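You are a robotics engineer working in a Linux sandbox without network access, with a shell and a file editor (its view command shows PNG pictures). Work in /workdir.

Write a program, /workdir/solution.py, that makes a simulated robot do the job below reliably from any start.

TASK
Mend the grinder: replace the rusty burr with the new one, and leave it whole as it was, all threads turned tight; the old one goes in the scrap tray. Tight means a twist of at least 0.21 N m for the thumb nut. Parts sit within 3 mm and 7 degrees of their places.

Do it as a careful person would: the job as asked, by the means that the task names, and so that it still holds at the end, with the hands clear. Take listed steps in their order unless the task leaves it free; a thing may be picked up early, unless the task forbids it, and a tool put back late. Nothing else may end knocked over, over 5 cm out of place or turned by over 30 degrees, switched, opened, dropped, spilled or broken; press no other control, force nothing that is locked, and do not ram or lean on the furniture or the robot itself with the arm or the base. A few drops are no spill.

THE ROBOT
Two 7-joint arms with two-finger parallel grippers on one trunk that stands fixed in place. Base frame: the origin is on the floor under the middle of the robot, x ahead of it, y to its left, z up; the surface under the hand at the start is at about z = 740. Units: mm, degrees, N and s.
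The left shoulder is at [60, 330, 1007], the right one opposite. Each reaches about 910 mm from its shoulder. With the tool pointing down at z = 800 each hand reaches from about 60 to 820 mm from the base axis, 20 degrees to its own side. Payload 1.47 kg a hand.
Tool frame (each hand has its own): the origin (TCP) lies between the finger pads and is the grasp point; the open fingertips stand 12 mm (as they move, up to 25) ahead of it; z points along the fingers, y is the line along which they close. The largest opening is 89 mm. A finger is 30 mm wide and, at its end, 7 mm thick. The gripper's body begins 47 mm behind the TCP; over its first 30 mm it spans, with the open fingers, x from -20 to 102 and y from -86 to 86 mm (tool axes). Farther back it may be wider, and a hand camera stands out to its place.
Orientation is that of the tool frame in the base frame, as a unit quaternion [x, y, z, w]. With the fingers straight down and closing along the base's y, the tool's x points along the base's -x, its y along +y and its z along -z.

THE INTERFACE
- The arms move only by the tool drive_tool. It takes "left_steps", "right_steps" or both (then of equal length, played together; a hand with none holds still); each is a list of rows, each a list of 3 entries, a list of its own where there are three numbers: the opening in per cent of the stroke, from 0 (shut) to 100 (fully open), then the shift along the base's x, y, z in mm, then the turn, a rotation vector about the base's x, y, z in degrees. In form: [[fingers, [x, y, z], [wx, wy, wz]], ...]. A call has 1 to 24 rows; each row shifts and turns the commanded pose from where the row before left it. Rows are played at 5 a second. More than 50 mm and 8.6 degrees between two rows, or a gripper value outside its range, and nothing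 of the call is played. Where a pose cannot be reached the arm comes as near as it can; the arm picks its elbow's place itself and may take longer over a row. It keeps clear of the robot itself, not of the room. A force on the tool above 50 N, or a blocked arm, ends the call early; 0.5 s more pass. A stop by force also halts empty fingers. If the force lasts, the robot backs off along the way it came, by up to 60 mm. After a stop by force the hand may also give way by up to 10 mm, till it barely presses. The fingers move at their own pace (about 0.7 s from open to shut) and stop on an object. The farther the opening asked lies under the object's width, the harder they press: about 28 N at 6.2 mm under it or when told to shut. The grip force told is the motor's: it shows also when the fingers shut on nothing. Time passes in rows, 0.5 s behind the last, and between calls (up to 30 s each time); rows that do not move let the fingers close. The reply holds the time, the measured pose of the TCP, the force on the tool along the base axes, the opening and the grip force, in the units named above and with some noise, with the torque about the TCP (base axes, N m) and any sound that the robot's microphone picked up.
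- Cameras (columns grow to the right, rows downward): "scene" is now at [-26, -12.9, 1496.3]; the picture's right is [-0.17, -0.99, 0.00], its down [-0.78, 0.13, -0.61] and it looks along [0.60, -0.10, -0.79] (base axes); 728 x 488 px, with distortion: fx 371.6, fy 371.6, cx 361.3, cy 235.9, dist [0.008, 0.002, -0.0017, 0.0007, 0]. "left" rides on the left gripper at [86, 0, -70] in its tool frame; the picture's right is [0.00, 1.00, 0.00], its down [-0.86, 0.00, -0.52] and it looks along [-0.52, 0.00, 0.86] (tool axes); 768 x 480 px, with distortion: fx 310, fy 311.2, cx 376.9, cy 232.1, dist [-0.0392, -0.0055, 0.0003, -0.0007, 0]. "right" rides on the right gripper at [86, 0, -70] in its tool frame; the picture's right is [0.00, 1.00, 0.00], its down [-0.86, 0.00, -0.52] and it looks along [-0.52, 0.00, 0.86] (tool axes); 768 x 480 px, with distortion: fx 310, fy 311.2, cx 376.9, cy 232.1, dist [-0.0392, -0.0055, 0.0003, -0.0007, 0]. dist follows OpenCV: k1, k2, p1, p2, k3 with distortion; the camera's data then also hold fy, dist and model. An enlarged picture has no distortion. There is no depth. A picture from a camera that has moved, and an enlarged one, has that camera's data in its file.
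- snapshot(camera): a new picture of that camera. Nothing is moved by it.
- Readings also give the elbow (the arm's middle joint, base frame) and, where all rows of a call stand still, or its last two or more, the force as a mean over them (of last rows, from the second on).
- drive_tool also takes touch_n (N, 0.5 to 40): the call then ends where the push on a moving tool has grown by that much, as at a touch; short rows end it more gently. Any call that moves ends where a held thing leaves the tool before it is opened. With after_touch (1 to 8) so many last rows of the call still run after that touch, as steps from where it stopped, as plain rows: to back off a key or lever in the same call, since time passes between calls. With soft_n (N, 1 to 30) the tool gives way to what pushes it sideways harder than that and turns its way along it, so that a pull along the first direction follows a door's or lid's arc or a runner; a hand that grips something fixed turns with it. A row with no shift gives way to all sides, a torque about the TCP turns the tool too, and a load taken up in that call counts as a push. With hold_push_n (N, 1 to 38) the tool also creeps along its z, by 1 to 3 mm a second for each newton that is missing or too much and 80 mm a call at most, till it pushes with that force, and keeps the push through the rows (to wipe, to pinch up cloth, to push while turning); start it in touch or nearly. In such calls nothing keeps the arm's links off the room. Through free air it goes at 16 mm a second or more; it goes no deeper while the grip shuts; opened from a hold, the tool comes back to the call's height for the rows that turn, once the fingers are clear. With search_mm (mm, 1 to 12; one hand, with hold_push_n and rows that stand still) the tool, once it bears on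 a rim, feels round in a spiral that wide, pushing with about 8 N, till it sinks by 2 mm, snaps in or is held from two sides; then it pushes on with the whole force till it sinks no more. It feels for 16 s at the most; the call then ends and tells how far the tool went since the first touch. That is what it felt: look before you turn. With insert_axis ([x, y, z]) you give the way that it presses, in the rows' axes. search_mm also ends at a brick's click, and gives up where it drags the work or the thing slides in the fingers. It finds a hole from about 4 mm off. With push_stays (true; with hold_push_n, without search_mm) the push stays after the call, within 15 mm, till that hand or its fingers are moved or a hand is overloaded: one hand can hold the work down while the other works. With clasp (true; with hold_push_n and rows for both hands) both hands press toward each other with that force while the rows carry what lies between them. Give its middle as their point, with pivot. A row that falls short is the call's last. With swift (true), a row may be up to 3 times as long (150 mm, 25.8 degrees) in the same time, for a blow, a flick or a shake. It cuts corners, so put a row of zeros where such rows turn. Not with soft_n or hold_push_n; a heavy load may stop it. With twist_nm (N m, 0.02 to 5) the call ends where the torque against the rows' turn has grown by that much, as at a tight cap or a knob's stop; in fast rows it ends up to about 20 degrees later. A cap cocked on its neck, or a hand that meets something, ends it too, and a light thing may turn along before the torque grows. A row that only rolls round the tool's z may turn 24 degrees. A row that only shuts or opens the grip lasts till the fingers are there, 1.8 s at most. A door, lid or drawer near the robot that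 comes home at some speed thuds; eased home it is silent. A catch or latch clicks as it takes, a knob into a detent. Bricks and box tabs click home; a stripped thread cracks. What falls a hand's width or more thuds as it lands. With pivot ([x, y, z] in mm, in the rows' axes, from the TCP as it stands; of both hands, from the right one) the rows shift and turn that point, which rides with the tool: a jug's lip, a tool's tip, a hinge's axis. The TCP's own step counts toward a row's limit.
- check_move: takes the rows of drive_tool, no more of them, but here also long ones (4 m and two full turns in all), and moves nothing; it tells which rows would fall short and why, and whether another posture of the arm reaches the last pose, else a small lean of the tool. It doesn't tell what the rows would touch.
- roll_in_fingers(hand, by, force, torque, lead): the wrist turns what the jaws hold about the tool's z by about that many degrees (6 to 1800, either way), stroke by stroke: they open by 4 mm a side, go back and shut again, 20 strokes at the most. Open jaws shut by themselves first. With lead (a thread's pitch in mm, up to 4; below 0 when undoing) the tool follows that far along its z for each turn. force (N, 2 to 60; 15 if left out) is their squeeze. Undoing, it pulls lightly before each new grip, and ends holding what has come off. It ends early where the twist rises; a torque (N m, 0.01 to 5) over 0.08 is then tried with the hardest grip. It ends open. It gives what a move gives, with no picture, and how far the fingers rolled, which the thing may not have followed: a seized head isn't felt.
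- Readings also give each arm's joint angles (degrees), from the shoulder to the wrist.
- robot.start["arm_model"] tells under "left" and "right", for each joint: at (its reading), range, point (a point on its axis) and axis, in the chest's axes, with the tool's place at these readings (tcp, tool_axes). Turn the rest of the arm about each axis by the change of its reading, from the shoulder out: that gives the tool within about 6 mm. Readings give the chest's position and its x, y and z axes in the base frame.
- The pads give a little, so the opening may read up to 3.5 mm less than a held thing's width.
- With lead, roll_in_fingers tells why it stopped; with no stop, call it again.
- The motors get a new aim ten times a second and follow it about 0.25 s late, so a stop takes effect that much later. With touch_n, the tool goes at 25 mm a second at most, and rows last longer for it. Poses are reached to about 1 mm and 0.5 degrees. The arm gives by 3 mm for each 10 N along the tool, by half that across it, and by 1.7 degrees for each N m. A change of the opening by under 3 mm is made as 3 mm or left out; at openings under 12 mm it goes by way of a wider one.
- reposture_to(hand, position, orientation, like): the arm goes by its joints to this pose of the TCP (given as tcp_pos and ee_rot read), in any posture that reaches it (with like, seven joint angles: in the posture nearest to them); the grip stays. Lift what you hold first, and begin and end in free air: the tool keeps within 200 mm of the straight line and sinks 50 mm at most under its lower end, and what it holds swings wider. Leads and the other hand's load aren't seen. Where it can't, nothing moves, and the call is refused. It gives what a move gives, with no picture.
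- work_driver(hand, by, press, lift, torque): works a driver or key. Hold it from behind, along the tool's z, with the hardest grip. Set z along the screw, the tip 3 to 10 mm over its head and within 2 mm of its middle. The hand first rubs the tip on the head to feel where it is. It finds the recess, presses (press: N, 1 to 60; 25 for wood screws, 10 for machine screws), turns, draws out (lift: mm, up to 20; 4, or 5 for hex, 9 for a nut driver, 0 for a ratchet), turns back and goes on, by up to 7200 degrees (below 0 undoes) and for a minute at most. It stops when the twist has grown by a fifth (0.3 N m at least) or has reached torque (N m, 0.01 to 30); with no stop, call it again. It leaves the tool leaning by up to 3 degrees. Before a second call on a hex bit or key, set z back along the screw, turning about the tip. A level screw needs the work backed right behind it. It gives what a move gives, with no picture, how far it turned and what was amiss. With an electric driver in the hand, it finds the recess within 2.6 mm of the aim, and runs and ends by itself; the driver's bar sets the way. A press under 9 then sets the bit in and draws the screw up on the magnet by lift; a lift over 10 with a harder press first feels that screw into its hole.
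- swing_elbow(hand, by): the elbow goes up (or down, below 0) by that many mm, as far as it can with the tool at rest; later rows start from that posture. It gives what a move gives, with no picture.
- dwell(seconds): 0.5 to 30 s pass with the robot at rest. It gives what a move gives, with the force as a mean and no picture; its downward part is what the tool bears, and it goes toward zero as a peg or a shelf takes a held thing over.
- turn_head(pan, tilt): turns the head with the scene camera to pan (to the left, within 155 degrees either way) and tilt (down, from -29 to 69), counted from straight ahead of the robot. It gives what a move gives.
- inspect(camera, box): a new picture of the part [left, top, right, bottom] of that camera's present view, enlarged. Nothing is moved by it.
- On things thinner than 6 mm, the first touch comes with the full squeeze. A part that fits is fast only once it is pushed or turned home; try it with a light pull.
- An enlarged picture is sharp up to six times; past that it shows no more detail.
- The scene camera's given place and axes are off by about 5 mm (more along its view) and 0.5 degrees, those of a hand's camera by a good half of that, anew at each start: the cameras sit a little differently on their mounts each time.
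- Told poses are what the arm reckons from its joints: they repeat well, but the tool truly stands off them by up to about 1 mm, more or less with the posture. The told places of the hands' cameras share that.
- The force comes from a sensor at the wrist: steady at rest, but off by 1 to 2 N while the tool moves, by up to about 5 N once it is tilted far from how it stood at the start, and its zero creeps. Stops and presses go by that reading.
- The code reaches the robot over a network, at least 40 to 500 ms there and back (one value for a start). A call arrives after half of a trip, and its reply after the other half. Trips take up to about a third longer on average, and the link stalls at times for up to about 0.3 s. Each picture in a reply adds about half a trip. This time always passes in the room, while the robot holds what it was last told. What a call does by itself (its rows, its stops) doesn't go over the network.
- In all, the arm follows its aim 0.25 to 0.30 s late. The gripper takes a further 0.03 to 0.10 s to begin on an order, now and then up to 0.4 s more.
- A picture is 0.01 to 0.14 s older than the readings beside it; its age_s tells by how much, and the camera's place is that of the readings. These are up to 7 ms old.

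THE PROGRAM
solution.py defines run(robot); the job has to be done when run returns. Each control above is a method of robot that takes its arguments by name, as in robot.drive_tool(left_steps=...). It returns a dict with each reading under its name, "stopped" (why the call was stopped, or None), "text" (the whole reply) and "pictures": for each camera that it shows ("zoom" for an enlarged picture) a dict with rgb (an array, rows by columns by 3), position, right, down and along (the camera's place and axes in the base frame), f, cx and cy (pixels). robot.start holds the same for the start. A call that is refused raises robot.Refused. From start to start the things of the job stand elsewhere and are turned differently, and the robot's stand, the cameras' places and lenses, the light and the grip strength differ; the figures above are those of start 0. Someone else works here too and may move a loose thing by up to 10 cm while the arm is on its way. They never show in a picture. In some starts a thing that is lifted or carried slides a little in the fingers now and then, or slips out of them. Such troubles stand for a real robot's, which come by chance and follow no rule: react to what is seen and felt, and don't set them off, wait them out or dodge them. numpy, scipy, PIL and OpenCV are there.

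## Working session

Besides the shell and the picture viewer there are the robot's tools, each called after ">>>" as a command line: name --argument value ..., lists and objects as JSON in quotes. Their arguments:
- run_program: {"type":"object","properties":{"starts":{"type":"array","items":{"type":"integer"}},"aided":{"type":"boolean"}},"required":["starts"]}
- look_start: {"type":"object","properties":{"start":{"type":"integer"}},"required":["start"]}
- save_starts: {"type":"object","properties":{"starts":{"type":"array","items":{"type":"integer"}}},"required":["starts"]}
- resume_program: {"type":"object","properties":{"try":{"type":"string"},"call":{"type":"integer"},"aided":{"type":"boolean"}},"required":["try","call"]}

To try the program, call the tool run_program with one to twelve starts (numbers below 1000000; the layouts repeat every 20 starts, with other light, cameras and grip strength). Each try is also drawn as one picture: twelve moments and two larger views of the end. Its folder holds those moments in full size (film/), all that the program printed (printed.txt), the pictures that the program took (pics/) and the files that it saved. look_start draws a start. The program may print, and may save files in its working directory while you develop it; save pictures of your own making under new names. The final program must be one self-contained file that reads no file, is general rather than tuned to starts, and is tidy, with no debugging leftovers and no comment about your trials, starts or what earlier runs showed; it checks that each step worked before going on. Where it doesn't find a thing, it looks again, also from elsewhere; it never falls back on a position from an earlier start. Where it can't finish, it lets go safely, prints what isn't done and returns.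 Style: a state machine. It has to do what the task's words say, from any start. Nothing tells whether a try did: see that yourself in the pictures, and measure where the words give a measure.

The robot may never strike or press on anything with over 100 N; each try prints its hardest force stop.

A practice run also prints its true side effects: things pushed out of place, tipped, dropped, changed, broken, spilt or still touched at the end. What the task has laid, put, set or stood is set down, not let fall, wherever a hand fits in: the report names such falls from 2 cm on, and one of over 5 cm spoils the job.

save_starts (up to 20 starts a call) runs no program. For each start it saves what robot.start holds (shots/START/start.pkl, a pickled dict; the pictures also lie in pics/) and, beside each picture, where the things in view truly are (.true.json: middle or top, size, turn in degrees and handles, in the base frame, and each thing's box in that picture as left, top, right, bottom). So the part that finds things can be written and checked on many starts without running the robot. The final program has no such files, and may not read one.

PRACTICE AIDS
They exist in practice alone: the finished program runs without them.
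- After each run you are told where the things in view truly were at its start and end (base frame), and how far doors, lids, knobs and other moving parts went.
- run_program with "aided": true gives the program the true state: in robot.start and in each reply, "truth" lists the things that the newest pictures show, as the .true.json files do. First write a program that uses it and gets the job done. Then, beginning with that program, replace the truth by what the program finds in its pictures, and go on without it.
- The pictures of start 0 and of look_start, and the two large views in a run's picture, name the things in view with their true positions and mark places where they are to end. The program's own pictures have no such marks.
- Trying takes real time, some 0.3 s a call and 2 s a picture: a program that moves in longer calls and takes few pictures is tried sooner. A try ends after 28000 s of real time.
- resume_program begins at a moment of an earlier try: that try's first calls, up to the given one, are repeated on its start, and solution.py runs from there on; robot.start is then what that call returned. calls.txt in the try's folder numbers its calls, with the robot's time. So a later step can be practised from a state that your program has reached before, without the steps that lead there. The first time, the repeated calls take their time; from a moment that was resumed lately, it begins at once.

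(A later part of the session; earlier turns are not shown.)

```bash
cd /workdir && cat src/c_vision.py src/d_arm.py
```

```text
# ----------------------------------------------------------------------------- vision

def colour_tensor(rgb, blur):
    """The structure tensor (xx, yy, xy) of a picture at a blur, and the level of its noise."""
    image = cv2.GaussianBlur(np.sqrt(rgb + 12), (0, 0), blur)
    gx, gy = (cv2.Sobel(image, cv2.CV_32F, *order, scale=blur / 8) for order in ((1, 0), (0, 1)))
    tensor = np.dstack([(gx * gx).sum(2), (gy * gy).sum(2), (gx * gy).sum(2)])
    floor = np.percentile(tensor[::4, ::4, 0] + tensor[::4, ::4, 1], 35)
    return tensor, 5 * float(floor) + 0.006


class Mount:
    """The correction to a camera's told place and axes, in the camera's own frame."""

    def __init__(self, shift_mm, turn_deg):
        self.correction = Pose()
        self.spread = np.r_[[shift_mm] * 3, [np.radians(turn_deg)] * 3]


class View:
    """An undistorted picture with its camera, and the things that may stand in the way."""

    def __init__(self, picture, mount, screens=()):
        self.rgb = np.asarray(picture["rgb"])[:, :, :3]
        self.f, self.centre = picture["f"], np.array([picture["cx"], picture["cy"]])
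        axes = Rotation.from_matrix(np.array([picture[k] for k in ("right", "down", "along")]).T)
        self.told = Pose(picture["position"], axes.as_matrix()).inverse()
        self.mount, self.screens = mount, list(screens)
        self._slopes, self._grains = {}, {}

    @property
    def to_camera(self):
        return self.mount.correction @ self.told

    @property
    def eye(self):
        return self.to_camera.inverse().t

    def project(self, points):
        p = self.to_camera(points)
        return self.centre + self.f * p[..., :2] / np.maximum(p[..., 2:], 1.0)

    def scale(self, point):
        """Pixels to the millimetre at a point."""
        return self.f / max(self.to_camera(point)[2], 1.0)

    def on_plane(self, pixels, z):
        """Where the rays through pixels meet the level z."""
        flat = (np.asarray(pixels, float) - self.centre) / self.f
        rays = np.concatenate([flat, np.ones_like(flat[..., :1])], axis=-1) @ self.to_camera.R
        return self.eye + rays * (z - self.eye[2]) / np.minimum(rays[..., 2:], -1e-6)

    def inside(self, pixels, margin=3):
        size = np.array(self.rgb.shape[1::-1])
        return np.all((pixels > margin) & (pixels < size - 1 - margin), axis=-1)

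    def hidden(self, points):
        """Which points lie behind one of the screens."""
        eye, hidden = self.eye, np.zeros(len(points), bool)
        for shape, pose in self.screens:
            back = pose.inverse()
            local, viewpoint = back(points), back(eye)
            aside = np.linalg.norm(np.cross(unit(local - viewpoint), shape.middle - viewpoint), axis=1)
            suspect = ~hidden & (aside < shape.radius)
            if suspect.any():
                hidden[suspect] = shape.hides(local[suspect], viewpoint)
        return hidden

    def colours(self, points):
        """Red, green and blue (0 to 1) where a list of points shows."""
        u, v = np.round(self.project(points)).astype(int).T
        return self.smooth[v.clip(0, len(self.rgb) - 1), u.clip(0, self.rgb.shape[1] - 1)]

    @cached_property
    def smooth(self):
        return cv2.GaussianBlur(self.rgb.astype(np.float32) / 255, (0, 0), 1.2)

    def slopes(self, blur):
        blur = 2 ** (round(2 * np.log2(max(blur, 1.0))) / 2)
        if blur not in self._slopes:
            self._slopes[blur] = colour_tensor(self.rgb.astype(np.float32), blur)
        return self._slopes[blur]

    def grain(self, shrink):
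        """Edge directions (as doubled angles, longer where clearer) of the shrunk picture."""
        if shrink not in self._grains:
            small = cv2.resize(self.rgb.astype(np.float32), None, fx=shrink, fy=shrink,
                               interpolation=cv2.INTER_AREA if shrink < 1 else cv2.INTER_LINEAR)
            tensor, noise = colour_tensor(small, 1.0)
            xx, yy, xy = np.moveaxis(tensor, 2, 0)
            self._grains[shrink] = np.dstack([xx - yy, 2 * xy]) / (xx + yy + 2 * noise)[..., None]
        return self._grains[shrink]

    def edges(self, shape, pose):
        """The shape's edge points in view: places in the room, pixels and normals."""
        points, tangents = shape.outline(pose.inverse()(self.eye))
        points, tangents = pose(points), tangents @ pose.R.T
        pixels = self.project(points)
        along = self.project(points + 0.1 * tangents) - pixels
        seen = self.inside(pixels) & (np.linalg.norm(along, axis=1) > 0.02 * self.scale(pose.t))
        seen[seen] = ~self.hidden(points[seen])
        return points[seen], pixels[seen], unit(along[seen])[:, ::-1] * [1, -1]

    def probe(self, pixels, normals, reach, blur):
        """Along each normal, the offset of the likeliest edge within reach, and its clarity."""
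        tensor, noise = self.slopes(blur)
        step = max(0.5, blur / 2)
        offsets = np.arange(-np.ceil(reach / step) - 1, np.ceil(reach / step) + 2) * step
        grid = (pixels[:, None] + offsets[:, None] * normals[:, None]).astype(np.float32)
        t = cv2.remap(tensor, grid, None, cv2.INTER_LINEAR)
        nx, ny = normals[:, :1], normals[:, 1:]
        across = np.maximum(t[..., 0] * nx * nx + t[..., 1] * ny * ny + 2 * t[..., 2] * nx * ny, 0)
        clarity = across / (across + 8 * np.maximum(t[..., 0] + t[..., 1] - across, 0) + noise)
        slope = np.sqrt(across)
        before, here, after = slope[:, :-2], slope[:, 1:-1], slope[:, 2:]
        merit = (here >= before) * (here > after) * clarity[:, 1:-1] * np.exp(-(offsets[1:-1] / reach) ** 2)
        best = merit.argmax(1)
        a, b, c = (s[np.arange(len(best)), best] for s in (before, here, after))
        fine = np.clip((a - c) / np.minimum(2 * (a - 2 * b + c), -1e-9), -0.5, 0.5)
        found = merit.max(1) > 0
        return offsets[1:-1][best] + fine * step, found * clarity[np.arange(len(best)), best + 1]


def spread_of(shift, rise, tilt, yaw):
    """How far a pose may be off: sideways and up in mm, in tilt and yaw in degrees."""
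    return np.r_[shift, shift, rise, np.radians([tilt, tilt, yaw])]


def fit(shape, pose, views, spread, reaches=(3, 2, 1.2, 0.8, 0.5, 0.4), mount=None):
    """Slides a shape's outline onto the edges in the views; gives the pose and how well it fits.

    With mount, that camera's correction is estimated along with the pose.
    """
    spreads = np.r_[spread, mount.spread if mount else np.full(6, 1e-6)]
    moved = np.zeros(12)
    for reach in reaches:
        middle = pose(shape.middle)
        rows, errors, weights = [], [], []
        for view in views:
            points, pixels, normals = view.edges(shape, pose)
            if len(points) < 8:
                continue
            scale = view.scale(middle)
            offset, clarity = view.probe(pixels, normals, max(reach * scale, 1.5), 0.25 * reach * scale)
            p = view.to_camera(points)
            pull = np.c_[normals, -(normals * p[:, :2]).sum(1) / p[:, 2]] * view.f / p[:, 2:] / scale
            room = pull @ view.to_camera.R
            rows.append(np.c_[room, np.cross(points - middle, room), pull, np.cross(p, pull)])
            errors.append(offset / scale)
            weights.append(clarity * shape.spacing / 6 * (min(scale, 3.0) / 3) ** 2)
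        if not rows:
            return pose, 0.0
        rows, errors, weights = np.vstack(rows), np.concatenate(errors), np.concatenate(weights)
        step = np.zeros(12)
        for _ in range(4):
            w = weights / (1 + ((errors - rows @ step) / (0.4 * reach)) ** 2) ** 2 / (0.5 * reach + 0.1) ** 2
            normal = (rows.T * w) @ rows + np.diag(spreads ** -2)
            step = np.linalg.solve(normal, (rows.T * w) @ errors - moved / spreads ** 2)
        moved += step
        pose = pose.nudged(step[:6], middle)
        if mount:
            mount.correction = mount.correction.nudged(step[6:], np.zeros(3))
    return pose, agreement(shape, pose, views)


def agreement(shape, pose, views):
    """The share of the shape's outline that lies on edges in the views."""
    total, count = 0.0, 0
    for view in views:
        _, pixels, normals = view.edges(shape, pose)
        if len(pixels):
            scale = view.scale(pose(shape.middle))
            slack = max(0.45 * shape.spacing * scale, 1.0)
            offset, clarity = view.probe(pixels, normals, 2 * slack, 0.2 * scale)
            total += np.sum(clarity * np.exp(-0.5 * (offset / slack) ** 2))
        count += max(len(pixels), len(shape.points) // 5)
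    return total / count


def scan(shape, poses, view, radius, cell):
    """Tries each pose at all level shifts within radius; gives (score, pose), the best first."""
    scale = view.scale(poses[0](shape.middle))
    shrink = 2 ** min(round(-3 * np.log2(scale * cell)) / 3, 1)
    r = int(np.ceil(radius * scale * shrink))
    field = np.pad(view.grain(shrink), ((r + 1, r + 2), (r + 1, r + 2), (0, 0)))
    windows = np.lib.stride_tricks.sliding_window_view(field, (2 * r + 1, 2 * r + 1), axis=(0, 1))
    found = []
    for pose in poses:
        _, pixels, normals = view.edges(shape, pose)
        if len(pixels) < len(shape.points) // 8:
            continue
        every = len(pixels) // 160 + 1
        u, v = np.round((pixels[::every] + 0.5) * shrink + 0.5).astype(int).T
        nx, ny = normals[::every].T
        wanted = np.c_[nx * nx - ny * ny, 2 * nx * ny].astype(np.float32)
        scores = np.tensordot(wanted, windows[v, u], 2) * every / (len(pixels) + 20)
        row, column = np.unravel_index(scores.argmax(), scores.shape)
        middle = pose(shape.middle)
        pixel = view.project(middle) + (np.array([column, row]) - r) / shrink
        found.append((float(scores[row, column]), pose.shifted(view.on_plane(pixel, middle[2]) - middle)))
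    return sorted(found, key=lambda entry: -entry[0])


def painted(paint, colours):
    return paint(*cv2.cvtColor(colours[None], cv2.COLOR_RGB2HSV)[0].T)


def colour_match(thing, pose, view):
    """1 where the thing would show in its own colour at this pose, falling to 0 where not."""
    points = pose(thing.shape.sparse)
    points = points[view.inside(view.project(points)) & ~view.hidden(points)]
    if thing.paint is None or not len(points):
        return 1.0
    return min(1.0, painted(thing.paint, view.colours(points)).mean() / 0.3)


def match(thing, guesses, views, radius, cell, spread, keep=3):
    """The pose near one of the guesses that fits the views best, and its score from 0 to 1.

    The guesses come in groups, each for one place; cell is the grain of the search in mm.
    """
    found = [(score * colour_match(thing, pose, view), pose)
             for view in views for group in guesses
             for score, pose in scan(thing.shape, group, view, radius, cell)[:keep]]
    found.sort(key=lambda entry: -entry[0])
    best = (None, 0.0)
    for _, pose in found[:keep * len(views)]:
        reaches = np.geomspace(2.5 * cell, 0.4 * thing.shape.spacing, 7)
        pose, score = fit(thing.shape, pose, views, spread, reaches)
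        score *= np.mean([colour_match(thing, pose, view) for view in views])
        if score > best[1]:
            best = (pose, score)
    return best


def survey_table(view, level):
    """A grid of points on the table's level, their colours, and which of them are bare table."""
    x, y = np.meshgrid(*(np.arange(low, high, 3.0) for low, high in ROOM.T), indexing="ij")
    points = np.stack([x, y, np.full_like(x, level)], axis=-1)
    seen = view.inside(view.project(points)) & (view.to_camera(points)[..., 2] > 50)
    seen[seen] = ~view.hidden(points[seen])
    seen = cv2.erode(seen.astype(np.uint8), disc(2)) > 0
    colours = view.colours(points.reshape(-1, 3)).reshape(points.shape)
    tint = colours / (colours.sum(2, keepdims=True) + 0.01)
    central = seen & (np.linalg.norm(points[..., :2] - WORKPLACE, axis=2) < 350)
    usual = np.median(tint[central], axis=0) if central.any() else np.ones(3)
    bare = seen & (np.linalg.norm(tint - usual, axis=2) < 0.07)
    return points, colours, seen, cv2.morphologyEx(bare.astype(np.uint8), cv2.MORPH_OPEN, disc(3)) > 0, bare


def table_outline(view, level):
    """The corners of the table top, as far as the view shows it."""
    points, _, _, plain, _ = survey_table(view, level)
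    return cv2.convexHull(points[plain][:, :2].astype(np.float32))


def strays(thing, view, level, outline, count=3):
    """Places on the table where something of the thing's colour lies that no screen accounts for."""
    points, colours, seen, _, bare = survey_table(view, level + 10)
    top = np.zeros(seen.shape, np.uint8)
    cv2.fillConvexPoly(top, ((outline[:, 0] - ROOM[0]) / 3)[:, ::-1].astype(np.int32), 1)
    odd = seen & ~bare & (cv2.erode(top, disc(5)) > 0)
    odd &= painted(thing.paint, colours.reshape(-1, 3)).reshape(odd.shape)
    density = cv2.GaussianBlur(odd.astype(np.float32), (0, 0), 3)
    for _ in range(count):
        row, column = np.unravel_index(density.argmax(), density.shape)
        if density[row, column] < 0.15:
            return
        yield at_height(points[row, column], level)
        cv2.circle(density, (int(column), int(row)), 15, 0.0, -1)
# ----------------------------------------------------------------------------- the robot

class Slipped(Exception):
    """The part has left the fingers."""


class Blocked(Exception):
    """An arm didn't get where it was sent."""


class Camera:
    """Takes enlarged pictures of places in the room."""

    def __init__(self, robot, name, mount, carrier=Pose):
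        picture = robot.start["pictures"][name]
        self.robot, self.name, self.mount, self.carrier = robot, name, mount, carrier
        self.full = View(picture, mount)
        self.from_carrier = self.full.told @ carrier()

    def look(self, points, margin, screens):
        """A view that holds the points with a margin in mm round them."""
        self.full.told = self.from_carrier @ self.carrier().inverse()
        size = np.array(self.full.rgb.shape[1::-1])
        pixels = self.full.project(points).clip(0, size)
        span = np.ptp(pixels, axis=0) + 2 * margin * self.full.scale(np.mean(points, axis=0))
        half = size / 2 * np.clip((span / size).max(), 1 / 6, 1)
        middle = np.clip((pixels.min(0) + pixels.max(0)) / 2, half, size - half)
        box = np.round(np.r_[middle - half, middle + half]).astype(int).tolist()
        return View(self.robot.inspect(camera=self.name, box=box)["pictures"]["zoom"], self.mount, screens)


class Arm:
    """One arm with its gripper and camera. Readings are shared between the arms."""

    def __init__(self, robot, readings, name, side):
        self.robot, self.readings, self.name, self.side = robot, readings, name, side
        self.shoulder = np.add(robot.start["arm_model"][name]["point"][1], readings["chest position"])
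        self.rest = Pose((330, 400 * side, 1100), attitude(60 * side))
        self.aim, self.opening, self.loaded = self.pose, FULL_GAP, False
        self.camera = Camera(robot, name, Mount(3.5, 0.35), lambda: self.pose)

    def read(self, what):
        return np.array(self.readings[f"{self.name}_{what}"], float)

    @property
    def pose(self):
        return Pose(self.read("tcp_pos"), Rotation.from_quat(self.read("ee_rot")).as_matrix())

    @property
    def gap(self):
        return float(self.read("finger_gap"))

    def spin(self, R):
        """The tool's turn about the vertical, within the wrist's range round its middle."""
        q = Rotation.from_matrix(R @ DOWN.T).as_quat()
        return wrap(np.degrees(2 * np.arctan2(q[..., 2], q[..., 3])) - 135 * self.side) + 135 * self.side

    def between(self, start, goal, least=2):
        """Poses from start to goal that turn the way round that the wrist can go."""
        spins = [self.spin(pose.R) for pose in (start, goal)]
        leans = [rotvec(pose.R @ attitude(spin).T) for pose, spin in zip((start, goal), spins)]
        way = np.linalg.norm(goal.t - start.t) + 2 * abs(spins[1] - spins[0]) + 3 * np.linalg.norm(leans[1] - leans[0])
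        ends = [np.r_[pose.t, lean, spin] for pose, lean, spin in zip((start, goal), leans, spins)]
        return [Pose(v[:3], turn(v[3:6], 1) @ attitude(v[6])) for v in np.linspace(*ends, int(way / 8) + least)]

    def rows(self, poses, step, degrees):
        """The path through poses in even rows of at most step mm and so many degrees."""
        t, R = np.array([pose.t for pose in poses]), Rotation.from_matrix([pose.R for pose in poses])
        effort = np.maximum(np.linalg.norm(np.diff(t, axis=0), axis=1) / step,
                            np.degrees((R[1:] * R[:-1].inv()).magnitude()) / degrees)
        clock = np.r_[0, np.cumsum(effort + 1e-6)]
        ticks = np.linspace(0, clock[-1], max(int(np.ceil(clock[-1] - 0.01)), 1) + 1)
        t, R = np.array([np.interp(ticks, clock, column) for column in t.T]).T, Slerp(clock, R)(ticks)
        turns = (R[1:] * R[:-1].inv()).as_rotvec(degrees=True)
        percent = min(100.0, 100 * self.opening / FULL_GAP)
        return [[percent, shift.tolist(), w.tolist()] for shift, w in zip(np.diff(t, axis=0), turns)]

    def reaches(self, poses):
        """Whether the arm could go through these poses from where it is."""
        path = [p for a, b in zip([self.aim] + poses, poses) for p in self.between(a, b)]
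        for step in (40, 80, 160, 320):
            rows = self.rows(path, step, min(step / 2, 90))
            if len(rows) <= 24:
                break
        try:
            return "fall short" not in self.robot.check_move(**{f"{self.name}_steps": rows})["text"]
        except self.robot.Refused:
            return False

    def follow(self, poses, step=35.0, degrees=8.0, **guards):
        """Goes through the poses; tells whether one of the guards ended the move early."""
        rows, stop = self.rows([self.aim] + poses, step, degrees), None
        while rows and not stop:
            reply = self.robot.drive_tool(**{f"{self.name}_steps": rows[:24]}, **guards)
            self.readings.update(reply)
            rows, stop = rows[24:], reply["stopped"]
            if self.loaded and (self.gap < 12 or "left the tool" in (stop or "")):
                self.aim, self.loaded = self.pose, False
                raise Slipped
        astray = not self.pose.near(poses[-1], 2.5, 2) and np.linalg.norm(self.read("ft_force")) < 3
        self.aim = self.pose if stop or astray else poses[-1]
        if (stop and not guards) or not (stop or self.pose.near(poses[-1], 15, 8)):
            raise Blocked(f"the {self.name} arm was held up: {stop or 'out of reach'}")
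        return bool(stop)

    def glide(self, goal, step=35.0, degrees=8.0, **guards):
        return self.follow(self.between(self.aim, goal)[1:], step, degrees, **guards)

    def rise(self, by, step=20.0, **guards):
        return self.glide(self.aim.shifted(by * Z), step, **guards)

    def settle(self, goal):
        """Goes to a pose near by and trims away what the arm misses it by."""
        self.glide(goal, 10, 4)
        for _ in range(2):
            if self.pose.near(goal, 0.8, 0.7):
                return
            self.aim = self.between(self.pose, goal, 4)[1]
            self.glide(goal, 0.5, 0.5)

    def relax(self):
        """Takes the push off what the tool bears on."""
        self.glide(Pose(at_height(self.aim.t, self.pose.t[2]), self.aim.R), 3)

    def open(self, gap):
        self.loaded = False
        self.opening = gap
        self.follow([self.aim])

    def grip(self, width):
        """Shuts the fingers; tells whether they hold something of that width."""
        self.open(0.0)
        self.loaded = -4 < self.gap - width < 5
        return self.loaded
```

```bash
cd /workdir && cat src/e_plan.py src/f_world.py
```

```text
# ----------------------------------------------------------------------------- planning

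class Terrain:
    """The heights of all that stands on the table, widened by a margin."""

    CELL = 2.0

    def __init__(self, level, things, margin):
        self.level = level
        self.grid = np.full(np.ceil(np.ptp(ROOM, axis=0) / self.CELL).astype(int), level, np.float32)
        for shape, pose in things:
            points = pose(shape.surface)
            np.maximum.at(self.grid, self.cells(points), points[:, 2].astype(np.float32))
        self.grid = cv2.dilate(self.grid, disc(round(margin / self.CELL)))

    def cells(self, points):
        index = np.round((points[..., :2] - ROOM[0]) / self.CELL).astype(int)
        return tuple(np.moveaxis(index.clip(0, np.array(self.grid.shape) - 1), -1, 0))

    def room(self, points):
        """How far the points could sink before one of them touches."""
        return (points[..., 2] - self.grid[self.cells(points)]).min(-1)


def route(arm, goal, cloud, terrain, clearance, low):
    """Poses from over the tool to over the goal that keep a cloud of points clear of the terrain.

    A low route goes no higher than it has to, so that what slips has little way to fall.
    """
    poses = arm.between(arm.aim, goal)
    heights = np.array([pose.t[2] - terrain.room(pose(cloud)) + clearance for pose in poses])
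    if not low:
        heights = np.maximum(heights, [pose.t[2] for pose in poses])
    way = 8.0 * np.arange(len(poses))
    heights = (heights - 1.5 * np.abs(way - way[:, None])).max(1)
    return [Pose(at_height(pose.t, z), pose.R) for pose, z in zip(poses, heights)]


def strain(arm, t, R, level):
    """How awkward tool poses are for an arm; infinite where they are out of the question."""
    over_table = t[:, 2] + (R[:, 2] @ HAND_CORNERS.T).min(1) > level + 1.5
    lean = np.degrees(np.arccos(np.clip(-R[:, 2, 2], -1, 1)))
    spin = arm.spin(R) * arm.side
    reach = np.linalg.norm((t - 150 * R[:, :, 2] - arm.shoulder)[:, :2], axis=1)
    cost = ((lean / 35) ** 2 + ((spin - 70) / 150) ** 2 + (np.maximum(np.abs(spin - 135) - 120, 0) / 20) ** 2
            + reach / 400 + (np.maximum(reach - 640, 0) / 40) ** 2 + (np.maximum(330 - reach, 0) / 50) ** 2)
    return np.where(over_table & (lean < 72) & (reach < 760), cost, np.inf)


def fingers_fit(part, pose, grasp):
    """Whether the fingers can come down round the part and close on its site alone."""
    points = grasp.tool.inverse()(part.shape.surface)
    up = (pose @ grasp.tool).R[2]
    coming = np.vstack([points - height * up for height in range(0, 70, 7)])
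    return not (hand_shape(grasp.width + 5).holds(points, 1.0) or hand_shape(grasp.width + SLACK).holds(coming, 2.5))


def hand_room(terrain, tool, width):
    """The room under the hand at a grasp, with the fingers shut or open."""
    return min(terrain.room(tool(hand_cloud(gap))) for gap in (width, width + SLACK))


Plan = namedtuple("Plan", "arm grasp goal")


def plan_move(part, source, goals, arms, grasps, terrain, hover=50 * Z):
    """The easiest arm, grasp and goal for taking a part from source to one of the (pose, cost) goals.

    Without a source the part is in the hand already.
    """
    t, R = np.array([g.tool.t for g in grasps]), np.array([g.tool.R for g in grasps])
    costs = np.full((len(arms), len(goals), len(grasps)), np.inf)
    for a, arm in enumerate(arms):
        taking = np.array([g.cost for g in grasps]) + (strain(arm, source(t), source.R @ R, terrain.level) if source else 0)
        usable = np.flatnonzero(np.isfinite(taking))
        if len(usable):
            before = arm.spin(source.R @ R[usable] if source else arm.aim.R)
            for g, (goal, cost) in enumerate(goals):
                turning = np.abs(arm.spin(goal.R @ R[usable]) - before) / 200
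                placing = strain(arm, goal(t[usable]), goal.R @ R[usable], terrain.level)
                costs[a, g, usable] = taking[usable] + turning + placing + cost

    @cache
    def can_take(k):
        return hand_room(terrain, source @ grasps[k].tool, grasps[k].width) > 1.5 and fingers_fit(part, source, grasps[k])

    refused = []

    def in_reach(arm, tools):
        near = any(arm is other and tools[-1].near(tool, 30, 20) for other, tool in refused)
        if not near and not arm.reaches([pose for tool in tools for pose in (tool.shifted(hover), tool)]):
            refused.append((arm, tools[-1]))
            return False
        return not near

    order = np.argsort(costs, axis=None)[:np.isfinite(costs).sum()]
    reached = {}
    for a, g, k in zip(*np.unravel_index(order, costs.shape)):
        arm, goal, grasp = arms[a], goals[g][0], grasps[k]
        if (source and not can_take(k)) or reached.get((a, k)) is False:
            continue
        if hand_room(terrain, goal @ grasp.tool, grasp.width) < 1.5:
            continue
        taken = [source @ grasp.tool] if source else []
        if taken and (a, k) not in reached:
            reached[a, k] = in_reach(arm, taken)
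        if reached.get((a, k), True) and in_reach(arm, taken + [goal @ grasp.tool]):
            return Plan(arm, grasp, goal)
        if len(refused) > 40:
            break
    return None
# ----------------------------------------------------------------------------- the workbench

class Failed(Exception):
    """The job can't be finished."""


class Bench:
    """What is known of the table and of the things on it."""

    def __init__(self):
        self.level, self.outline = TABLE, None
        self.nut, self.crank, self.rusty, self.new = self.parts = make_parts()
        self.grinder = Thing("grinder", housing_shape(), 90)
        self.tray = Thing("scrap tray", tray_shape(), 180, paint=is_red)
        self.leaflet = Thing("leaflet", leaflet_shape(), 360, paint=is_grey)
        self.crank_yaw = 0.0

    def standing(self, without=None):
        """(shape, pose) of everything whose place is known."""
        things = (self.grinder, self.tray, self.leaflet, *self.parts)
        return [(thing.shape, thing.pose) for thing in things if thing.pose and thing is not without]

    def terrain(self, margin, without=None):
        return Terrain(self.level, self.standing(without), margin)

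    def on_axis(self, height):
        return self.grinder.pose.t + height * Z

    def on_shaft(self, part):
        x, y, z = part.pose.t - self.grinder.pose.t
        return part.pose.tilt < 12 and np.hypot(x, y) < 4 and part.seat - 12 < z < STUD_TOP

    def seated(self, part):
        if not (part.pose and self.on_shaft(part)):
            return False
        turned = 0 if part is self.nut else abs(wrap(part.pose.yaw - self.crank_yaw, part.period))
        return abs(part.pose.t[2] - self.on_axis(part.seat)[2]) < 2.5 and part.pose.tilt < 6 and turned < 6

    def on_table(self, part):
        return bool(part.pose) and part.bottom < self.level + TRAY_FLOOR + 5

    def in_tray(self, part):
        return self.on_table(part) and np.all(np.abs(self.tray.pose.inverse()(part.middle)[:2]) < TRAY_INSIDE - 10)

    def seats(self, part):
        """The (pose, cost) goals in which the part sits on the shaft."""
        return [(upright(self.on_axis(part.seat), self.crank_yaw + yaw), 0) for yaw in range(0, 360, part.period)]

    def tray_places(self, part):
        middle = self.tray.pose.t + TRAY_FLOOR * Z
        return [(part.laid(turn(Z, yaw) @ rest, middle), 0.2 * rank)
                for rank, rest in enumerate(part.rests) for yaw in range(0, 360, 30)]

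    def table_places(self, part, arms, count=3):
        """Goals on free spots near the grinder that both arms reach; the more upright the better."""
        terrain = self.terrain(4, without=part)
        free = cv2.distanceTransform((terrain.grid < self.level + 1).astype(np.uint8), cv2.DIST_L2, 5) * terrain.CELL
        spots = np.array(list(product(*(np.arange(low, high, 20.0) for low, high in ROOM.T))))
        edge = np.array([cv2.pointPolygonTest(self.outline, tuple(spot), True) for spot in spots])
        reach = np.max([np.linalg.norm(spots - arm.shoulder[:2], axis=1) for arm in arms], axis=0)
        offset = spots - self.grinder.pose.t[:2]
        cost = (np.linalg.norm(offset, axis=1) + 0.3 * offset[:, 0] + 4 * np.maximum(reach - 620, 0)
                + 6 * np.maximum(part.shape.radius + 85 - free[terrain.cells(spots)], 0) + 6 * np.maximum(110 - edge, 0))
        goals = []
        for rank in range(count):
            spot = at_height(spots[cost.argmin()], self.level)
            cost[np.linalg.norm(spots - spot[:2], axis=1) < 90] = np.inf
            goals += [(part.laid(turn(Z, self.crank_yaw + yaw) @ rest, spot), rank + Pose(R=rest).tilt / 6)
                      for rest in part.rests for yaw in range(0, 360, 30)]
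        return goals
```

```bash
cd /workdir && head -c 29000 src/g_job.py
```

```text
# ----------------------------------------------------------------------------- the job

SURE = 0.42  # the least score at which a close look counts as having seen a part
TIGHT, TWIST = 0.21, 0.34  # N m: what the thumb nut needs, and what it is given
STROKE = 240  # degrees of one turn of the wrist at the nut


class Job:
    """The state machine. Each state is a method that returns the next one."""

    def __init__(self, robot):
        self.robot, self.bench = robot, Bench()
        readings = dict(robot.start)
        self.arms = [Arm(robot, readings, "left", 1), Arm(robot, readings, "right", -1)]
        self.head = Camera(robot, "scene", Mount(5, 0.5))
        self.part = self.errand = self.plan = self.hold = None
        self.tight, self.nut_stuck, self.moves = True, False, 0

    def run(self):
        state, mishaps = self.survey, 0
        while state:
            try:
                state = state()
            except Slipped:
                print(f"The {self.part.name} slipped out of the fingers.")
                state = self.recover
            except (Blocked, self.robot.Refused) as trouble:
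                print(f"Trouble: {trouble}")
                mishaps += 1
                state = self.back_off if mishaps < 6 else self.give_up
            except Failed as reason:
                print(f"Giving up: {reason}.")
                state = self.give_up

    # ------------------------------------------------------------------ states: getting ready

    def survey(self):
        """Finds the grinder, the leaflet and the tray with the head's camera."""
        bench = self.bench
        for arm in self.arms:
            arm.glide(arm.rest)
        view = self.head.look(polygon(400, bench.level, 12) + at_height(WORKPLACE, 0) + 50 * X, 0, [])
        bench.outline = table_outline(self.head.look(ROOM_CORNERS, 0, []), bench.level)
        for thing in (bench.grinder, bench.leaflet, bench.tray):
            thing.pose = self.sweep(thing, view)
            view.screens = bench.standing()
        if not bench.grinder.pose:
            raise Failed("the grinder was not found")
        return self.calibrate

    def calibrate(self):
        """Each hand's camera circles the grinder, which pins down both the grinder and the camera."""
        bench = self.bench
        rough = bench.grinder.pose
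        for arm in sorted(self.arms, key=lambda arm: -apart(arm.shoulder, rough.t)):
            self.use(arm)
            views = []
            for spin, height in ((15, 250), (195, 250), (105, 225)):
                self.travel(Pose(bench.on_axis(height), attitude(spin * arm.side)))
                views.append(self.look(bench.grinder.pose(polygon(85, 140, 12)), 15))
            self.align_camera(views)
            if not bench.crank.pose:
                self.read_stack(views)
                self.refine_camera(views, rise=8)
                self.feel_height()
            self.refine_camera(views, rise=0.1)
        shift = bench.grinder.pose.t - rough.t
        self.head.mount.correction = Pose(-self.head.full.told.R @ shift)
        for thing in (bench.leaflet, bench.tray):
            thing.pose = thing.pose and thing.pose.shifted(shift)
        return self.choose

    def choose(self):
        """Picks the next step from where the parts are."""
        bench = self.bench
        nut, crank, rusty, new = bench.parts
        if not bench.tray.pose:
            self.find_tray()
        if not bench.in_tray(rusty):
            todo = [(part, "table") for part in (nut, crank) if not bench.on_table(part)] + [(rusty, "tray")]
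        else:
            todo = [(part, "shaft") for part in (new, crank) if not bench.seated(part)]
            todo += [] if bench.seated(nut) and self.tight else [(nut, "table" if self.nut_stuck else "shaft")]
        if not todo:
            return self.finish
        lost = [part for part in bench.parts if not part.pose]
        self.part, self.errand = (lost[0], None) if lost else todo[0]
        self.moves += 1
        if self.moves > 60:
            raise Failed("too many tries")
        return self.find if lost else self.take

    def find(self):
        """Looks for a part whose place isn't known: from here, from the head, then from all round."""
        part, bench = self.part, self.bench
        for _ in range(2):
            tried = []
            for view in self.outlooks():
                for place in strays(part, view, bench.level, bench.outline):
                    if all(apart(place, other) > 25 for other in tried):
                        tried.append(place)
                        if self.examine(place):
                            return self.choose
                if part.pose:
                    return self.choose
            if self.search_hopper() or (bench.tray.pose and self.examine(bench.tray.pose.t + TRAY_FLOOR * Z)):
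                return self.choose
        raise Failed(f"the {part.name} was not found")

    # ------------------------------------------------------------------ states: moving a part

    def take(self):
        """Comes down on the part, looking again on the way, and grips it."""
        part, bench = self.part, self.bench
        screwing = part is bench.nut and bench.on_shaft(part)
        self.plan = self.plan_for(self.errand, self.arms, part.grasps, self.source())
        self.use(self.plan.arm)
        arm, grasp = self.arm, self.plan.grasp
        self.travel((self.source() @ grasp.tool).shifted(50 * Z), grasp.width + SLACK)
        for height in (50, 0):
            before = self.source()
            bumped = height == 0 and arm.glide((before @ grasp.tool), 5, 2, touch_n=6)
            seen = self.confirm()
            if bumped or not seen or not self.source().near(before, 6 if height else 3, 10):
                arm.rise(60 - height)
                return self.choose
            tool = (self.source() @ grasp.tool).shifted(height * Z)
            if not arm.pose.near(tool, 1.2, 1.2):
                arm.glide(tool, 3, 3)
        if screwing:
            return self.screw if self.errand == "shaft" else self.unscrew
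        return self.lift if self.clasp(grasp.width) else self.recover

    def unscrew(self):
        """Turns the nut back stroke by stroke until a light pull lifts it off."""
        self.tight = self.nut_stuck = False
        for _ in range(24):
            if not self.regrip_nut(+1):
                return self.recover
            self.turn_nut(STROKE, 22)
            if not self.arm.rise(10, 1.2, touch_n=6):
                self.part.pose = self.arm.pose @ self.hold
                return self.lift
        raise Failed("the thumb nut doesn't come off")

    def lift(self):
        """Lifts the part straight up until it is free."""
        bench, arm = self.bench, self.arm
        free = bench.on_axis(STUD_TOP + 12)[2] if bench.on_shaft(self.part) else self.part.bottom + 30
        by = free - self.part.bottom
        if arm.rise(max(by, 1), 5, touch_n=18):
            arm.relax()
            self.let_go()
            return self.check
        return self.carry

    def carry(self):
        """Takes the held part to over its goal."""
        arm, bench = self.arm, self.bench
        self.measure_hold()
        held = self.plan.grasp._replace(tool=self.hold.inverse())
        self.plan = self.plan_for(self.errand, [arm], [held], None)
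        goal = self.plan.goal
        mounting = apart(goal.t, bench.on_axis(0)) < 1
        hover = STUD_TOP + 12 - self.part.seat if mounting else 30
        self.travel((goal @ held.tool).shifted(hover * Z))
        if mounting:
            return self.mount
        if self.errand == "tray" and apart(goal(self.part.shape.middle), bench.tray.pose.t) < 5 and self.tray_moved():
            return self.carry
        return self.set_down

    def set_down(self):
        """Lowers the part until it stands on the table or in the tray."""
        arm, tool = self.arm, self.plan.goal @ self.hold.inverse()
        if not arm.glide(tool.shifted(8 * Z), 5, touch_n=5):
            arm.glide(tool.shifted(-8 * Z), 1.6, touch_n=2.5)
        arm.relax()
        self.let_go()
        return self.check

    def mount(self):
        """Lines the held part up with the shaft and lets it down until it sits."""
        arm, part, bench = self.arm, self.part, self.bench
        above = (STUD_TOP + 5 - part.seat) * Z
        for twist in (0, 0, 2.5, -2.5, 5, -5):
            self.measure_hold(with_hopper=True)
            seat = upright(bench.on_axis(part.seat), self.plan.goal.yaw + twist)
            tool = seat @ self.hold.inverse()
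            arm.settle(tool.shifted(above))
            arm.glide(tool.shifted(-3 * Z), 1.6 if part is bench.nut else 3, touch_n=4 if part is bench.nut else 10)
            arm.relax()
            part.pose = arm.pose @ self.hold
            if part.pose.t[2] - seat.t[2] < (11 if part is bench.nut else 2.5):
                if part is bench.nut:
                    return self.screw
                self.let_go()
                return self.check
            arm.glide(at_level(arm.aim, tool.t[2] + above[2] + 7), 5, touch_n=25)
        self.errand = "table"
        return self.carry

    def screw(self):
        """Turns the nut on stroke by stroke until it meets the crank."""
        for _ in range(20):
            if not self.regrip_nut(-1):
                return self.recover
            if self.turn_nut(-STROKE, 12, twist_nm=0.1):
                return self.tighten
        self.nut_stuck = True
        self.let_go()
        return self.check

    def tighten(self):
        """Turns the nut on in small steps until the twist is felt to be enough."""
        arm = self.arm
        if not self.regrip_nut(-1):
            return self.recover
        twist = 0.0
        for _ in range(30):
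            arm.glide(Pose(arm.aim.t, turn(Z, -2.5) @ arm.aim.R), degrees=1.3)
            twist = arm.read("torque")[2] - self.idle_twist
            if twist > TWIST:
                break
        self.tight = twist > TIGHT + 0.04
        self.let_go()
        if self.confirm():
            self.nut_stuck = not self.bench.seated(self.part)
        return self.choose

    def check(self):
        """Looks at where the part has come to rest."""
        self.confirm()
        return self.choose

    # ------------------------------------------------------------------ states: trouble and the end

    def recover(self):
        """After a slip or an empty grip: waits for the part to lie still, and backs away to look."""
        arm, part, bench = self.arm, self.part, self.bench
        at_grinder = apart(arm.pose.t, bench.on_axis(0)) < HOPPER_RIM + 30
        part.pose = None
        arm.open(60)
        self.robot.dwell(seconds=3)
        arm.glide(at_level(arm.aim, max(arm.aim.t[2], bench.level + 200)), 20)
        if at_grinder:
            self.search_hopper()
        return self.choose

    def back_off(self):
        """After an arm was held up: gets clear, and goes on with what it holds."""
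        if self.arm.loaded:
            self.errand = "table"
            return self.lift
        self.arm.rise(40)
        self.travel(self.arm.rest)
        return self.choose if self.bench.crank.pose or self.moves else self.survey

    def give_up(self):
        """Puts down what is held, if that can be done, and withdraws."""
        try:
            if self.arm.loaded:
                self.arm.glide(at_level(self.arm.aim, self.bench.level), 3, touch_n=3)
                self.let_go()
            self.travel(self.arm.rest)
        except (Slipped, Blocked, self.robot.Refused):
            print("The arm could not withdraw.")
        self.report()

    def finish(self):
        self.travel(self.arm.rest)
        self.report()

    def report(self):
        bench = self.bench
        steps = {"the rusty burr in the scrap tray": bench.tray.pose and bench.in_tray(bench.rusty),
                 "the new burr on the shaft": bench.seated(bench.new),
                 "the crank on the shaft": bench.seated(bench.crank),
                 "the thumb nut on and tight": bench.seated(bench.nut) and self.tight}
        undone = [step for step, done in steps.items() if not done]
        print("Not done: " + ", ".join(undone) + "." if undone else "The grinder is mended.")

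    # ------------------------------------------------------------------ moving

    def use(self, arm):
        """Changes hands; the idle one waits out of the way."""
        if arm is not self.arm:
            self.travel(self.arm.rest)
            self.arm = arm

    def travel(self, goal, gap=None):
        """Moves the working hand to a pose, up and over whatever is in the way."""
        arm, bench = self.arm, self.bench
        if arm.pose.near(goal, 2, 2):
            return
        if arm.loaded:
            cloud = np.vstack([hand_cloud(round(arm.gap)), self.hold(self.part.shape.surface)])
            terrain, over, step = bench.terrain(16, without=self.part), 30, 22
        else:
            arm.opening = gap or 60
            cloud, terrain, over, step = hand_cloud(60), bench.terrain(24), 70, 35
        terrain.grid = np.maximum(terrain.grid, bench.level + over - 12)
        path = route(arm, goal, cloud, terrain, 12, low=arm.loaded)
        if path[0].t[2] > arm.aim.t[2] + 8:
            arm.glide(path[0], step)
        arm.follow(path[1:], step)
        if path[-1].t[2] > goal.t[2] + 0.5:
            arm.glide(goal, 12)

    def source(self):
        """The pose by which to take the part; on the shaft that is true to the shaft."""
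        part = self.part
        if self.bench.on_shaft(part):
            return upright(at_height(self.bench.on_axis(0), part.pose.t[2]), part.pose.yaw)
        return part.pose

    def plan_for(self, errand, arms, grasps, source):
        """A plan for the errand, or else for a place on the table from which it can be done."""
        part, bench = self.part, self.bench
        terrain = bench.terrain(2, without=part)
        square = [grasp for grasp in grasps if grasp.square]
        if source and bench.on_shaft(part):
            grasps = square
        plan = None
        if errand == "shaft" and square:
            plan = plan_move(part, source, bench.seats(part), arms, square, terrain)
        elif errand == "tray":
            plan = plan_move(part, source, bench.tray_places(part), arms, grasps, terrain)
        plan = plan or plan_move(part, source, bench.table_places(part, self.arms), arms, grasps, terrain)
        if not plan:
            raise Failed(f"there is no way to move the {part.name}")
        return plan

    def clasp(self, width):
        """Grips the part and notes how it lies in the hand."""
        if not self.arm.grip(width):
            return False
        self.hold = self.arm.pose.inverse() @ self.part.pose
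        return True

    def let_go(self):
        arm = self.arm
        self.part.pose = arm.pose @ self.hold
        arm.open(arm.gap + SLACK)
        arm.rise(50)

    def regrip_nut(self, way):
        """Lets go of the nut, winds the wrist back for a stroke that way (+1 undoes) and grips again."""
        arm, nut, bench = self.arm, self.part, self.bench
        width = self.plan.grasp.width
        arm.open(width + SLACK)
        nut.pose = self.source()
        spin = 135 * arm.side - way * STROKE / 2
        spin += wrap(nut.pose.yaw + 15 - spin, 30)
        tool = Pose(nut.pose.t + (3.5 + fingertip(width)) * Z, attitude(spin))
        rolled = Pose(tool.t, attitude(arm.spin(arm.aim.R)))
        if not arm.aim.near(rolled, 0.5, 0.5):
            arm.glide(rolled, 3, 3)
        arm.glide(tool, degrees=22)
        self.idle_twist = arm.read("torque")[2]
        return self.clasp(width)

    def turn_nut(self, by, pace, **guards):
        """One stroke that follows the thread; tells whether a guard ended it early."""
        arm, nut = self.arm, self.part
        spin = arm.spin(arm.aim.R)
        stopped = arm.glide(Pose(arm.aim.t + PITCH * by / 360 * Z, attitude(spin + by)), degrees=pace, **guards)
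        turned = arm.spin(arm.aim.R) - spin
        height = max(nut.pose.t[2] + PITCH * turned / 360, self.bench.on_axis(nut.seat)[2])
        nut.pose = upright(at_height(nut.pose.t, height), nut.pose.yaw + turned)
        return stopped

    def feel_height(self):
        """Touches the top of the nut with shut fingers, which tells the height of the table."""
        arm, bench = self.arm, self.bench
        top = Pose(bench.on_axis(STUD_TOP + fingertip(0)), arm.aim.R)
        arm.open(0)
        arm.glide(top.shifted(22 * Z), 15)
        if not arm.glide(top.shifted(-12 * Z), 1.5, touch_n=3):
            raise Failed("the top of the grinder was not felt")
        rise = arm.pose.t[2] - top.t[2]
        arm.rise(30)
        for thing in (bench.grinder, *bench.parts):
            thing.pose = thing.pose and thing.pose.shifted(rise * Z)
        bench.level = bench.grinder.pose.t[2]
        arm.camera.mount.correction = arm.camera.mount.correction.shifted(-rise * arm.camera.full.told.R[:, 2])

    # ------------------------------------------------------------------ looking

    def look(self, points, margin, without=None):
        """A picture by the working hand's camera; its own fingers are among the screens."""
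        arm = self.arm
        fingers = (hand_shape(max(round(arm.gap) - 1, 0)), arm.pose)
        return arm.camera.look(points, margin, self.bench.standing(without) + [fingers])

    def sweep(self, thing, view):
        """The pose of a big upright thing anywhere on the table, if it is in the view."""
        bench = self.bench
        cell = 1.2 * thing.shape.spacing
        half = 40 if thing is bench.leaflet else thing.period / 2
        yaws = np.arange(-half, half, np.degrees(3.5 * cell / thing.shape.radius))
        places = [np.array([x, y, bench.level]) for x, y in product(*(np.arange(*span, 36 * cell) for span in ROOM.T))]
        guesses = [[thing.laid(turn(Z, yaw), place) for yaw in yaws] for place in places
                   if view.inside(view.project(place)) and cv2.pointPolygonTest(bench.outline, place[:2], False) > 0]
        pose, score = match(thing, guesses, [view], 24 * cell, cell, spread_of(20, 2, 0.3, 8), keep=5)
        return upright(at_height(pose.t, bench.level), pose.yaw) if score > SURE else None

    def align_camera(self, views):
        """Brings the camera roughly into line: opposite views miss the hopper by opposite amounts."""
        bench, mount = self.bench, self.arm.camera.mount
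        seen = []
        for view in views[:2]:
            view.screens = view.screens[-1:]
            seen.append(match(Thing("hopper", HOPPER, 360), [[bench.grinder.pose]], [view], 35, 1.5,
                              spread_of(5, 0.1, 0.1, 0.1)))
        views[2].screens = views[2].screens[-1:]
        (first, second), scores = zip(*seen)
        if min(scores) < 0.15:
            raise Blocked("the hopper isn't where it was seen")
        middle = at_height((first.t + second.t) / 2, bench.level)
        mount.correction = mount.correction.shifted(views[0].to_camera.R @ at_height(first.t - middle, 0))
        shift = middle - bench.grinder.pose.t
        pose, _ = fit(HOPPER, bench.grinder.pose.shifted(shift), views, spread_of(3, 0.1, 0.01, 0.01), mount=mount)
        self.move_grinder(pose.t)

    def read_stack(self, views):
        """Finds how the crank and the nut are turned; the shaft and the burr go with the crank."""
        bench = self.bench
        for part in (bench.crank, bench.nut):
            guesses = [[upright(bench.on_axis(part.seat), yaw) for yaw in range(0, part.period, 3)]]
            pose, score = match(part, guesses, views, 1.5, 1.2, spread_of(1, 1, 0.3, 3))
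            if score < 0.25:
                raise Failed(f"the {part.name} was not seen on the grinder")
            part.pose = upright(bench.on_axis(part.seat), pose.yaw)
        bench.crank_yaw = bench.crank.pose.yaw
        bench.rusty.pose = upright(bench.on_axis(bench.rusty.seat), bench.crank_yaw)

    def refine_camera(self, views, rise):
        """Fits the camera's mount and the whole grinder to the views together."""
        bench, whole = self.bench, Shape(1.5)
        origin = Pose(bench.grinder.pose.t)
        whole.add(HOPPER, Pose())
        for part in (bench.rusty, bench.crank, bench.nut):
            whole.add(part.shape, origin.inverse() @ part.pose)
        pose, _ = fit(whole, origin, views, spread_of(3, rise, 0.01, 1), (2, 1.5, 1, 0.8, 0.6, 0.5, 0.4, 0.4),
                      self.arm.camera.mount)
        self.move_grinder(pose.t)

    def move_grinder(self, to):
        """Corrects the grinder's place, and with it the places of the parts on its shaft."""
        bench = self.bench
        shift = to - bench.grinder.pose.t
        for thing in [part for part in bench.parts if part.pose and bench.on_shaft(part)] + [bench.grinder]:
            thing.pose = thing.pose.shifted(shift)

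    def sight_hopper(self, view):
        """Trims the grinder's place to what this camera sees from here."""
        bench, screens = self.bench, view.screens
        view.screens = [screen for screen in screens if screen[0] is not bench.grinder.shape]
        pose, score = fit(HOPPER, bench.grinder.pose, [view], spread_of(1, 0.01, 0.01, 0.01), (1.5, 1, 0.7, 0.5))
        view.screens = screens
        if score > SURE and apart(pose.t, bench.grinder.pose.t) < 2.5:
            self.move_grinder(at_height(pose.t, bench.level))

    def confirm(self):
        """Looks at the part where it should be; updates its pose, or forgets it if it isn't there."""
        part, bench = self.part, self.bench
        points = part.pose(part.shape.sparse)
        if bench.on_shaft(part):
            view = self.look(np.vstack([points, bench.grinder.pose(HOPPER.points)]), 6, without=part)
            self.sight_hopper(view)
            guesses = [[self.source().shifted(dz * Z) for dz in (0, -2, 2, -4, 4, -7, 7)]]
            pose, score = match(part, guesses, [view], 0.5, 0.8, spread_of(0.3, 3, 2, 4))
        else:
            view = self.look(points, 14, without=part)
            pose, score = match(part, [part.turned((0, -4, 4, -8, 8))], [view], 8, 0.8, spread_of(3, 0.5, 2, 6))
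        part.pose = pose if score > SURE else None
        return score > SURE

    def measure_hold(self, with_hopper=False):
        """Looks at how the part lies in the fingers."""
        arm, part, bench = self.arm, self.part, self.bench
        part.pose = arm.pose @ self.hold
        points = part.pose(part.shape.sparse)
        view = self.look(np.vstack([points, bench.grinder.pose(HOPPER.points)]) if with_hopper else points, 8, without=part)
        grip = arm.pose(15 * Z)
        guesses = [pose.nudged(np.r_[0, 0, 0, np.radians(pitch) * arm.pose.R[:, 1]], grip)
                   for pose in part.turned((0, -4, 4, -8, 8)) for pitch in (0, -5, 5, -12, 12)]
        pose, score = match(part, [guesses], [view], 4, 0.8, spread_of(3, 3, 5, 5), keep=4)
        if score > 0.8 * SURE:
            part.pose, self.hold = pose, arm.pose.inverse() @ pose
        if with_hopper:
            view.screens.append((part.shape, part.pose))
            self.sight_hopper(view)

    def tray_moved(self):
        """Looks at the tray from over it; tells whether it stands elsewhere than was thought."""
        tray = self.bench.tray
        before = tray.pose
        view = self.look(before(tray.shape.sparse), 70, without=tray)
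        view.screens = [screen for screen in view.screens if screen[0] is not self.part.shape]
        view.screens.append((self.part.shape, self.arm.pose @ self.hold))
        tray.pose = self.sweep(tray, view)
        if not tray.pose:
            self.errand = "table"
        return not tray.pose or apart(tray.pose.t, before.t) > 8

    def find_tray(self):
        for view in self.outlooks():
            self.bench.tray.pose = self.sweep(self.bench.tray, view)
            if self.bench.tray.pose:
                return
        raise Failed("the scrap tray was not found")

    def outlooks(self):
        """Wide views of the table, one after the other from ever farther away."""
        bench = self.bench
        if self.arm.pose.distance(self.arm.rest)[0] > 50:
            yield self.look(at_height(self.arm.pose.t, bench.level) + polygon(200, 0, 8), 0)
            self.travel(self.arm.rest)
        yield self.head.look(polygon(400, bench.level, 12) + at_height(WORKPLACE, 0), 0, bench.standing())
        for arm in self.arms:
            for out, spin in ((90, 250), (90, 180), (260, 20), (420, 20)):
                place = bench.on_axis(330) + [-out / 4, out * arm.side, 0]
                self.use(arm)
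                if arm.reaches([Pose(place, attitude(spin * arm.side))]):
                    self.travel(Pose(place, attitude(spin * arm.side)))
                    yield self.look(at_height(place, bench.level) + polygon(260, 0, 8), 0)

    def viewpoints(self, target, height, apart_by=80):
        """Arms and tool poses over a point, those first from which the camera sees most round it."""
        bench, options = self.bench, []
        around = target + polygon(25, 0, 8)
        terrain = bench.terrain(24)
        for arm, spin in product(self.arms, range(15, 270, 20)):
            tool = Pose(target + height * Z, attitude(spin * arm.side))
            lift = max(12 - terrain.room(tool(hand_cloud(60))), 0)
            tool = tool.shifted(lift * Z)
            eye = tool(arm.camera.from_carrier.inverse().t)
            hidden = np.any([shape.hides(pose.inverse()(around), pose.inverse()(eye))
                             for shape, pose in bench.standing()], axis=0).mean()
            cost = strain(arm, tool.t[None], tool.R[None], bench.level)[0] + 8 * hidden + lift / 60
            options.append((cost + 0.5 * (arm is not self.arm), arm, tool))
        taken = []
        for cost, arm, tool in sorted(options, key=lambda option: option[0]):
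            fresh = all(angle_between(tool.R[:, 0], other.R[:, 0]) > apart_by for other in taken)
            if np.isfinite(cost) and fresh and arm.reaches([tool]):
                taken.append(tool)
                self.use(arm)
                self.travel(tool)
                yield

    def examine(self, place):
        """Looks closely at a place for the part, lying in any of its ways."""
        part = self.part
        guesses = [[part.laid(R, place) for R in part.lyings(np.degrees(3.5 / part.shape.radius))]]
        for _ in islice(self.viewpoints(place + 15 * Z, 125), 2):
            view = self.look([place + 15 * Z], part.shape.radius + 45)
            pose, score = match(part, guesses, [view], 15 + part.shape.radius * 0.7, 1.3, spread_of(4, 0.7, 2, 8), keep=6)
            if score > SURE:
                part.pose = pose
                return True
            if score < 0.5 * SURE:
                break
        return False

    def search_hopper(self):
        """Looks from three sides for the part on the shaft or lying anyhow in the hopper."""
        part, bench = self.part, self.bench
        centre = bench.on_axis(HOPPER_TOP + 15)
        views = [self.look([centre], 60 + part.shape.radius) for _ in islice(self.viewpoints(centre + 45 * Z, 95), 3)]
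        if not views:
            return False
        threaded = [[upright(bench.on_axis(height), bench.crank_yaw + yaw) for height in np.arange(part.seat, STUD_TOP, 3)
                     for yaw in np.arange(0, part.period, np.degrees(3.5 / part.shape.radius))]]
        pose, score = match(part, threaded, views, 1, 1.3, spread_of(1, 3, 3, 5))
        if score < SURE:
            terrain, loose = bench.terrain(2), []
            for R in part.tumbles():
                poses = [part.laid(R, centre + offset) for offset in polygon(34, 0, 6)]
                loose.append([pose.shifted(-terrain.room(pose(part.shape.sparse)) * Z) for pose in poses])
            pose, score = match(part, list(zip(*loose)), views, 20, 2, spread_of(6, 10, 15, 15), keep=5)
        part.pose = pose if score > SURE else None
        return score > SURE


def run(robot):
    Job(robot).run()
```

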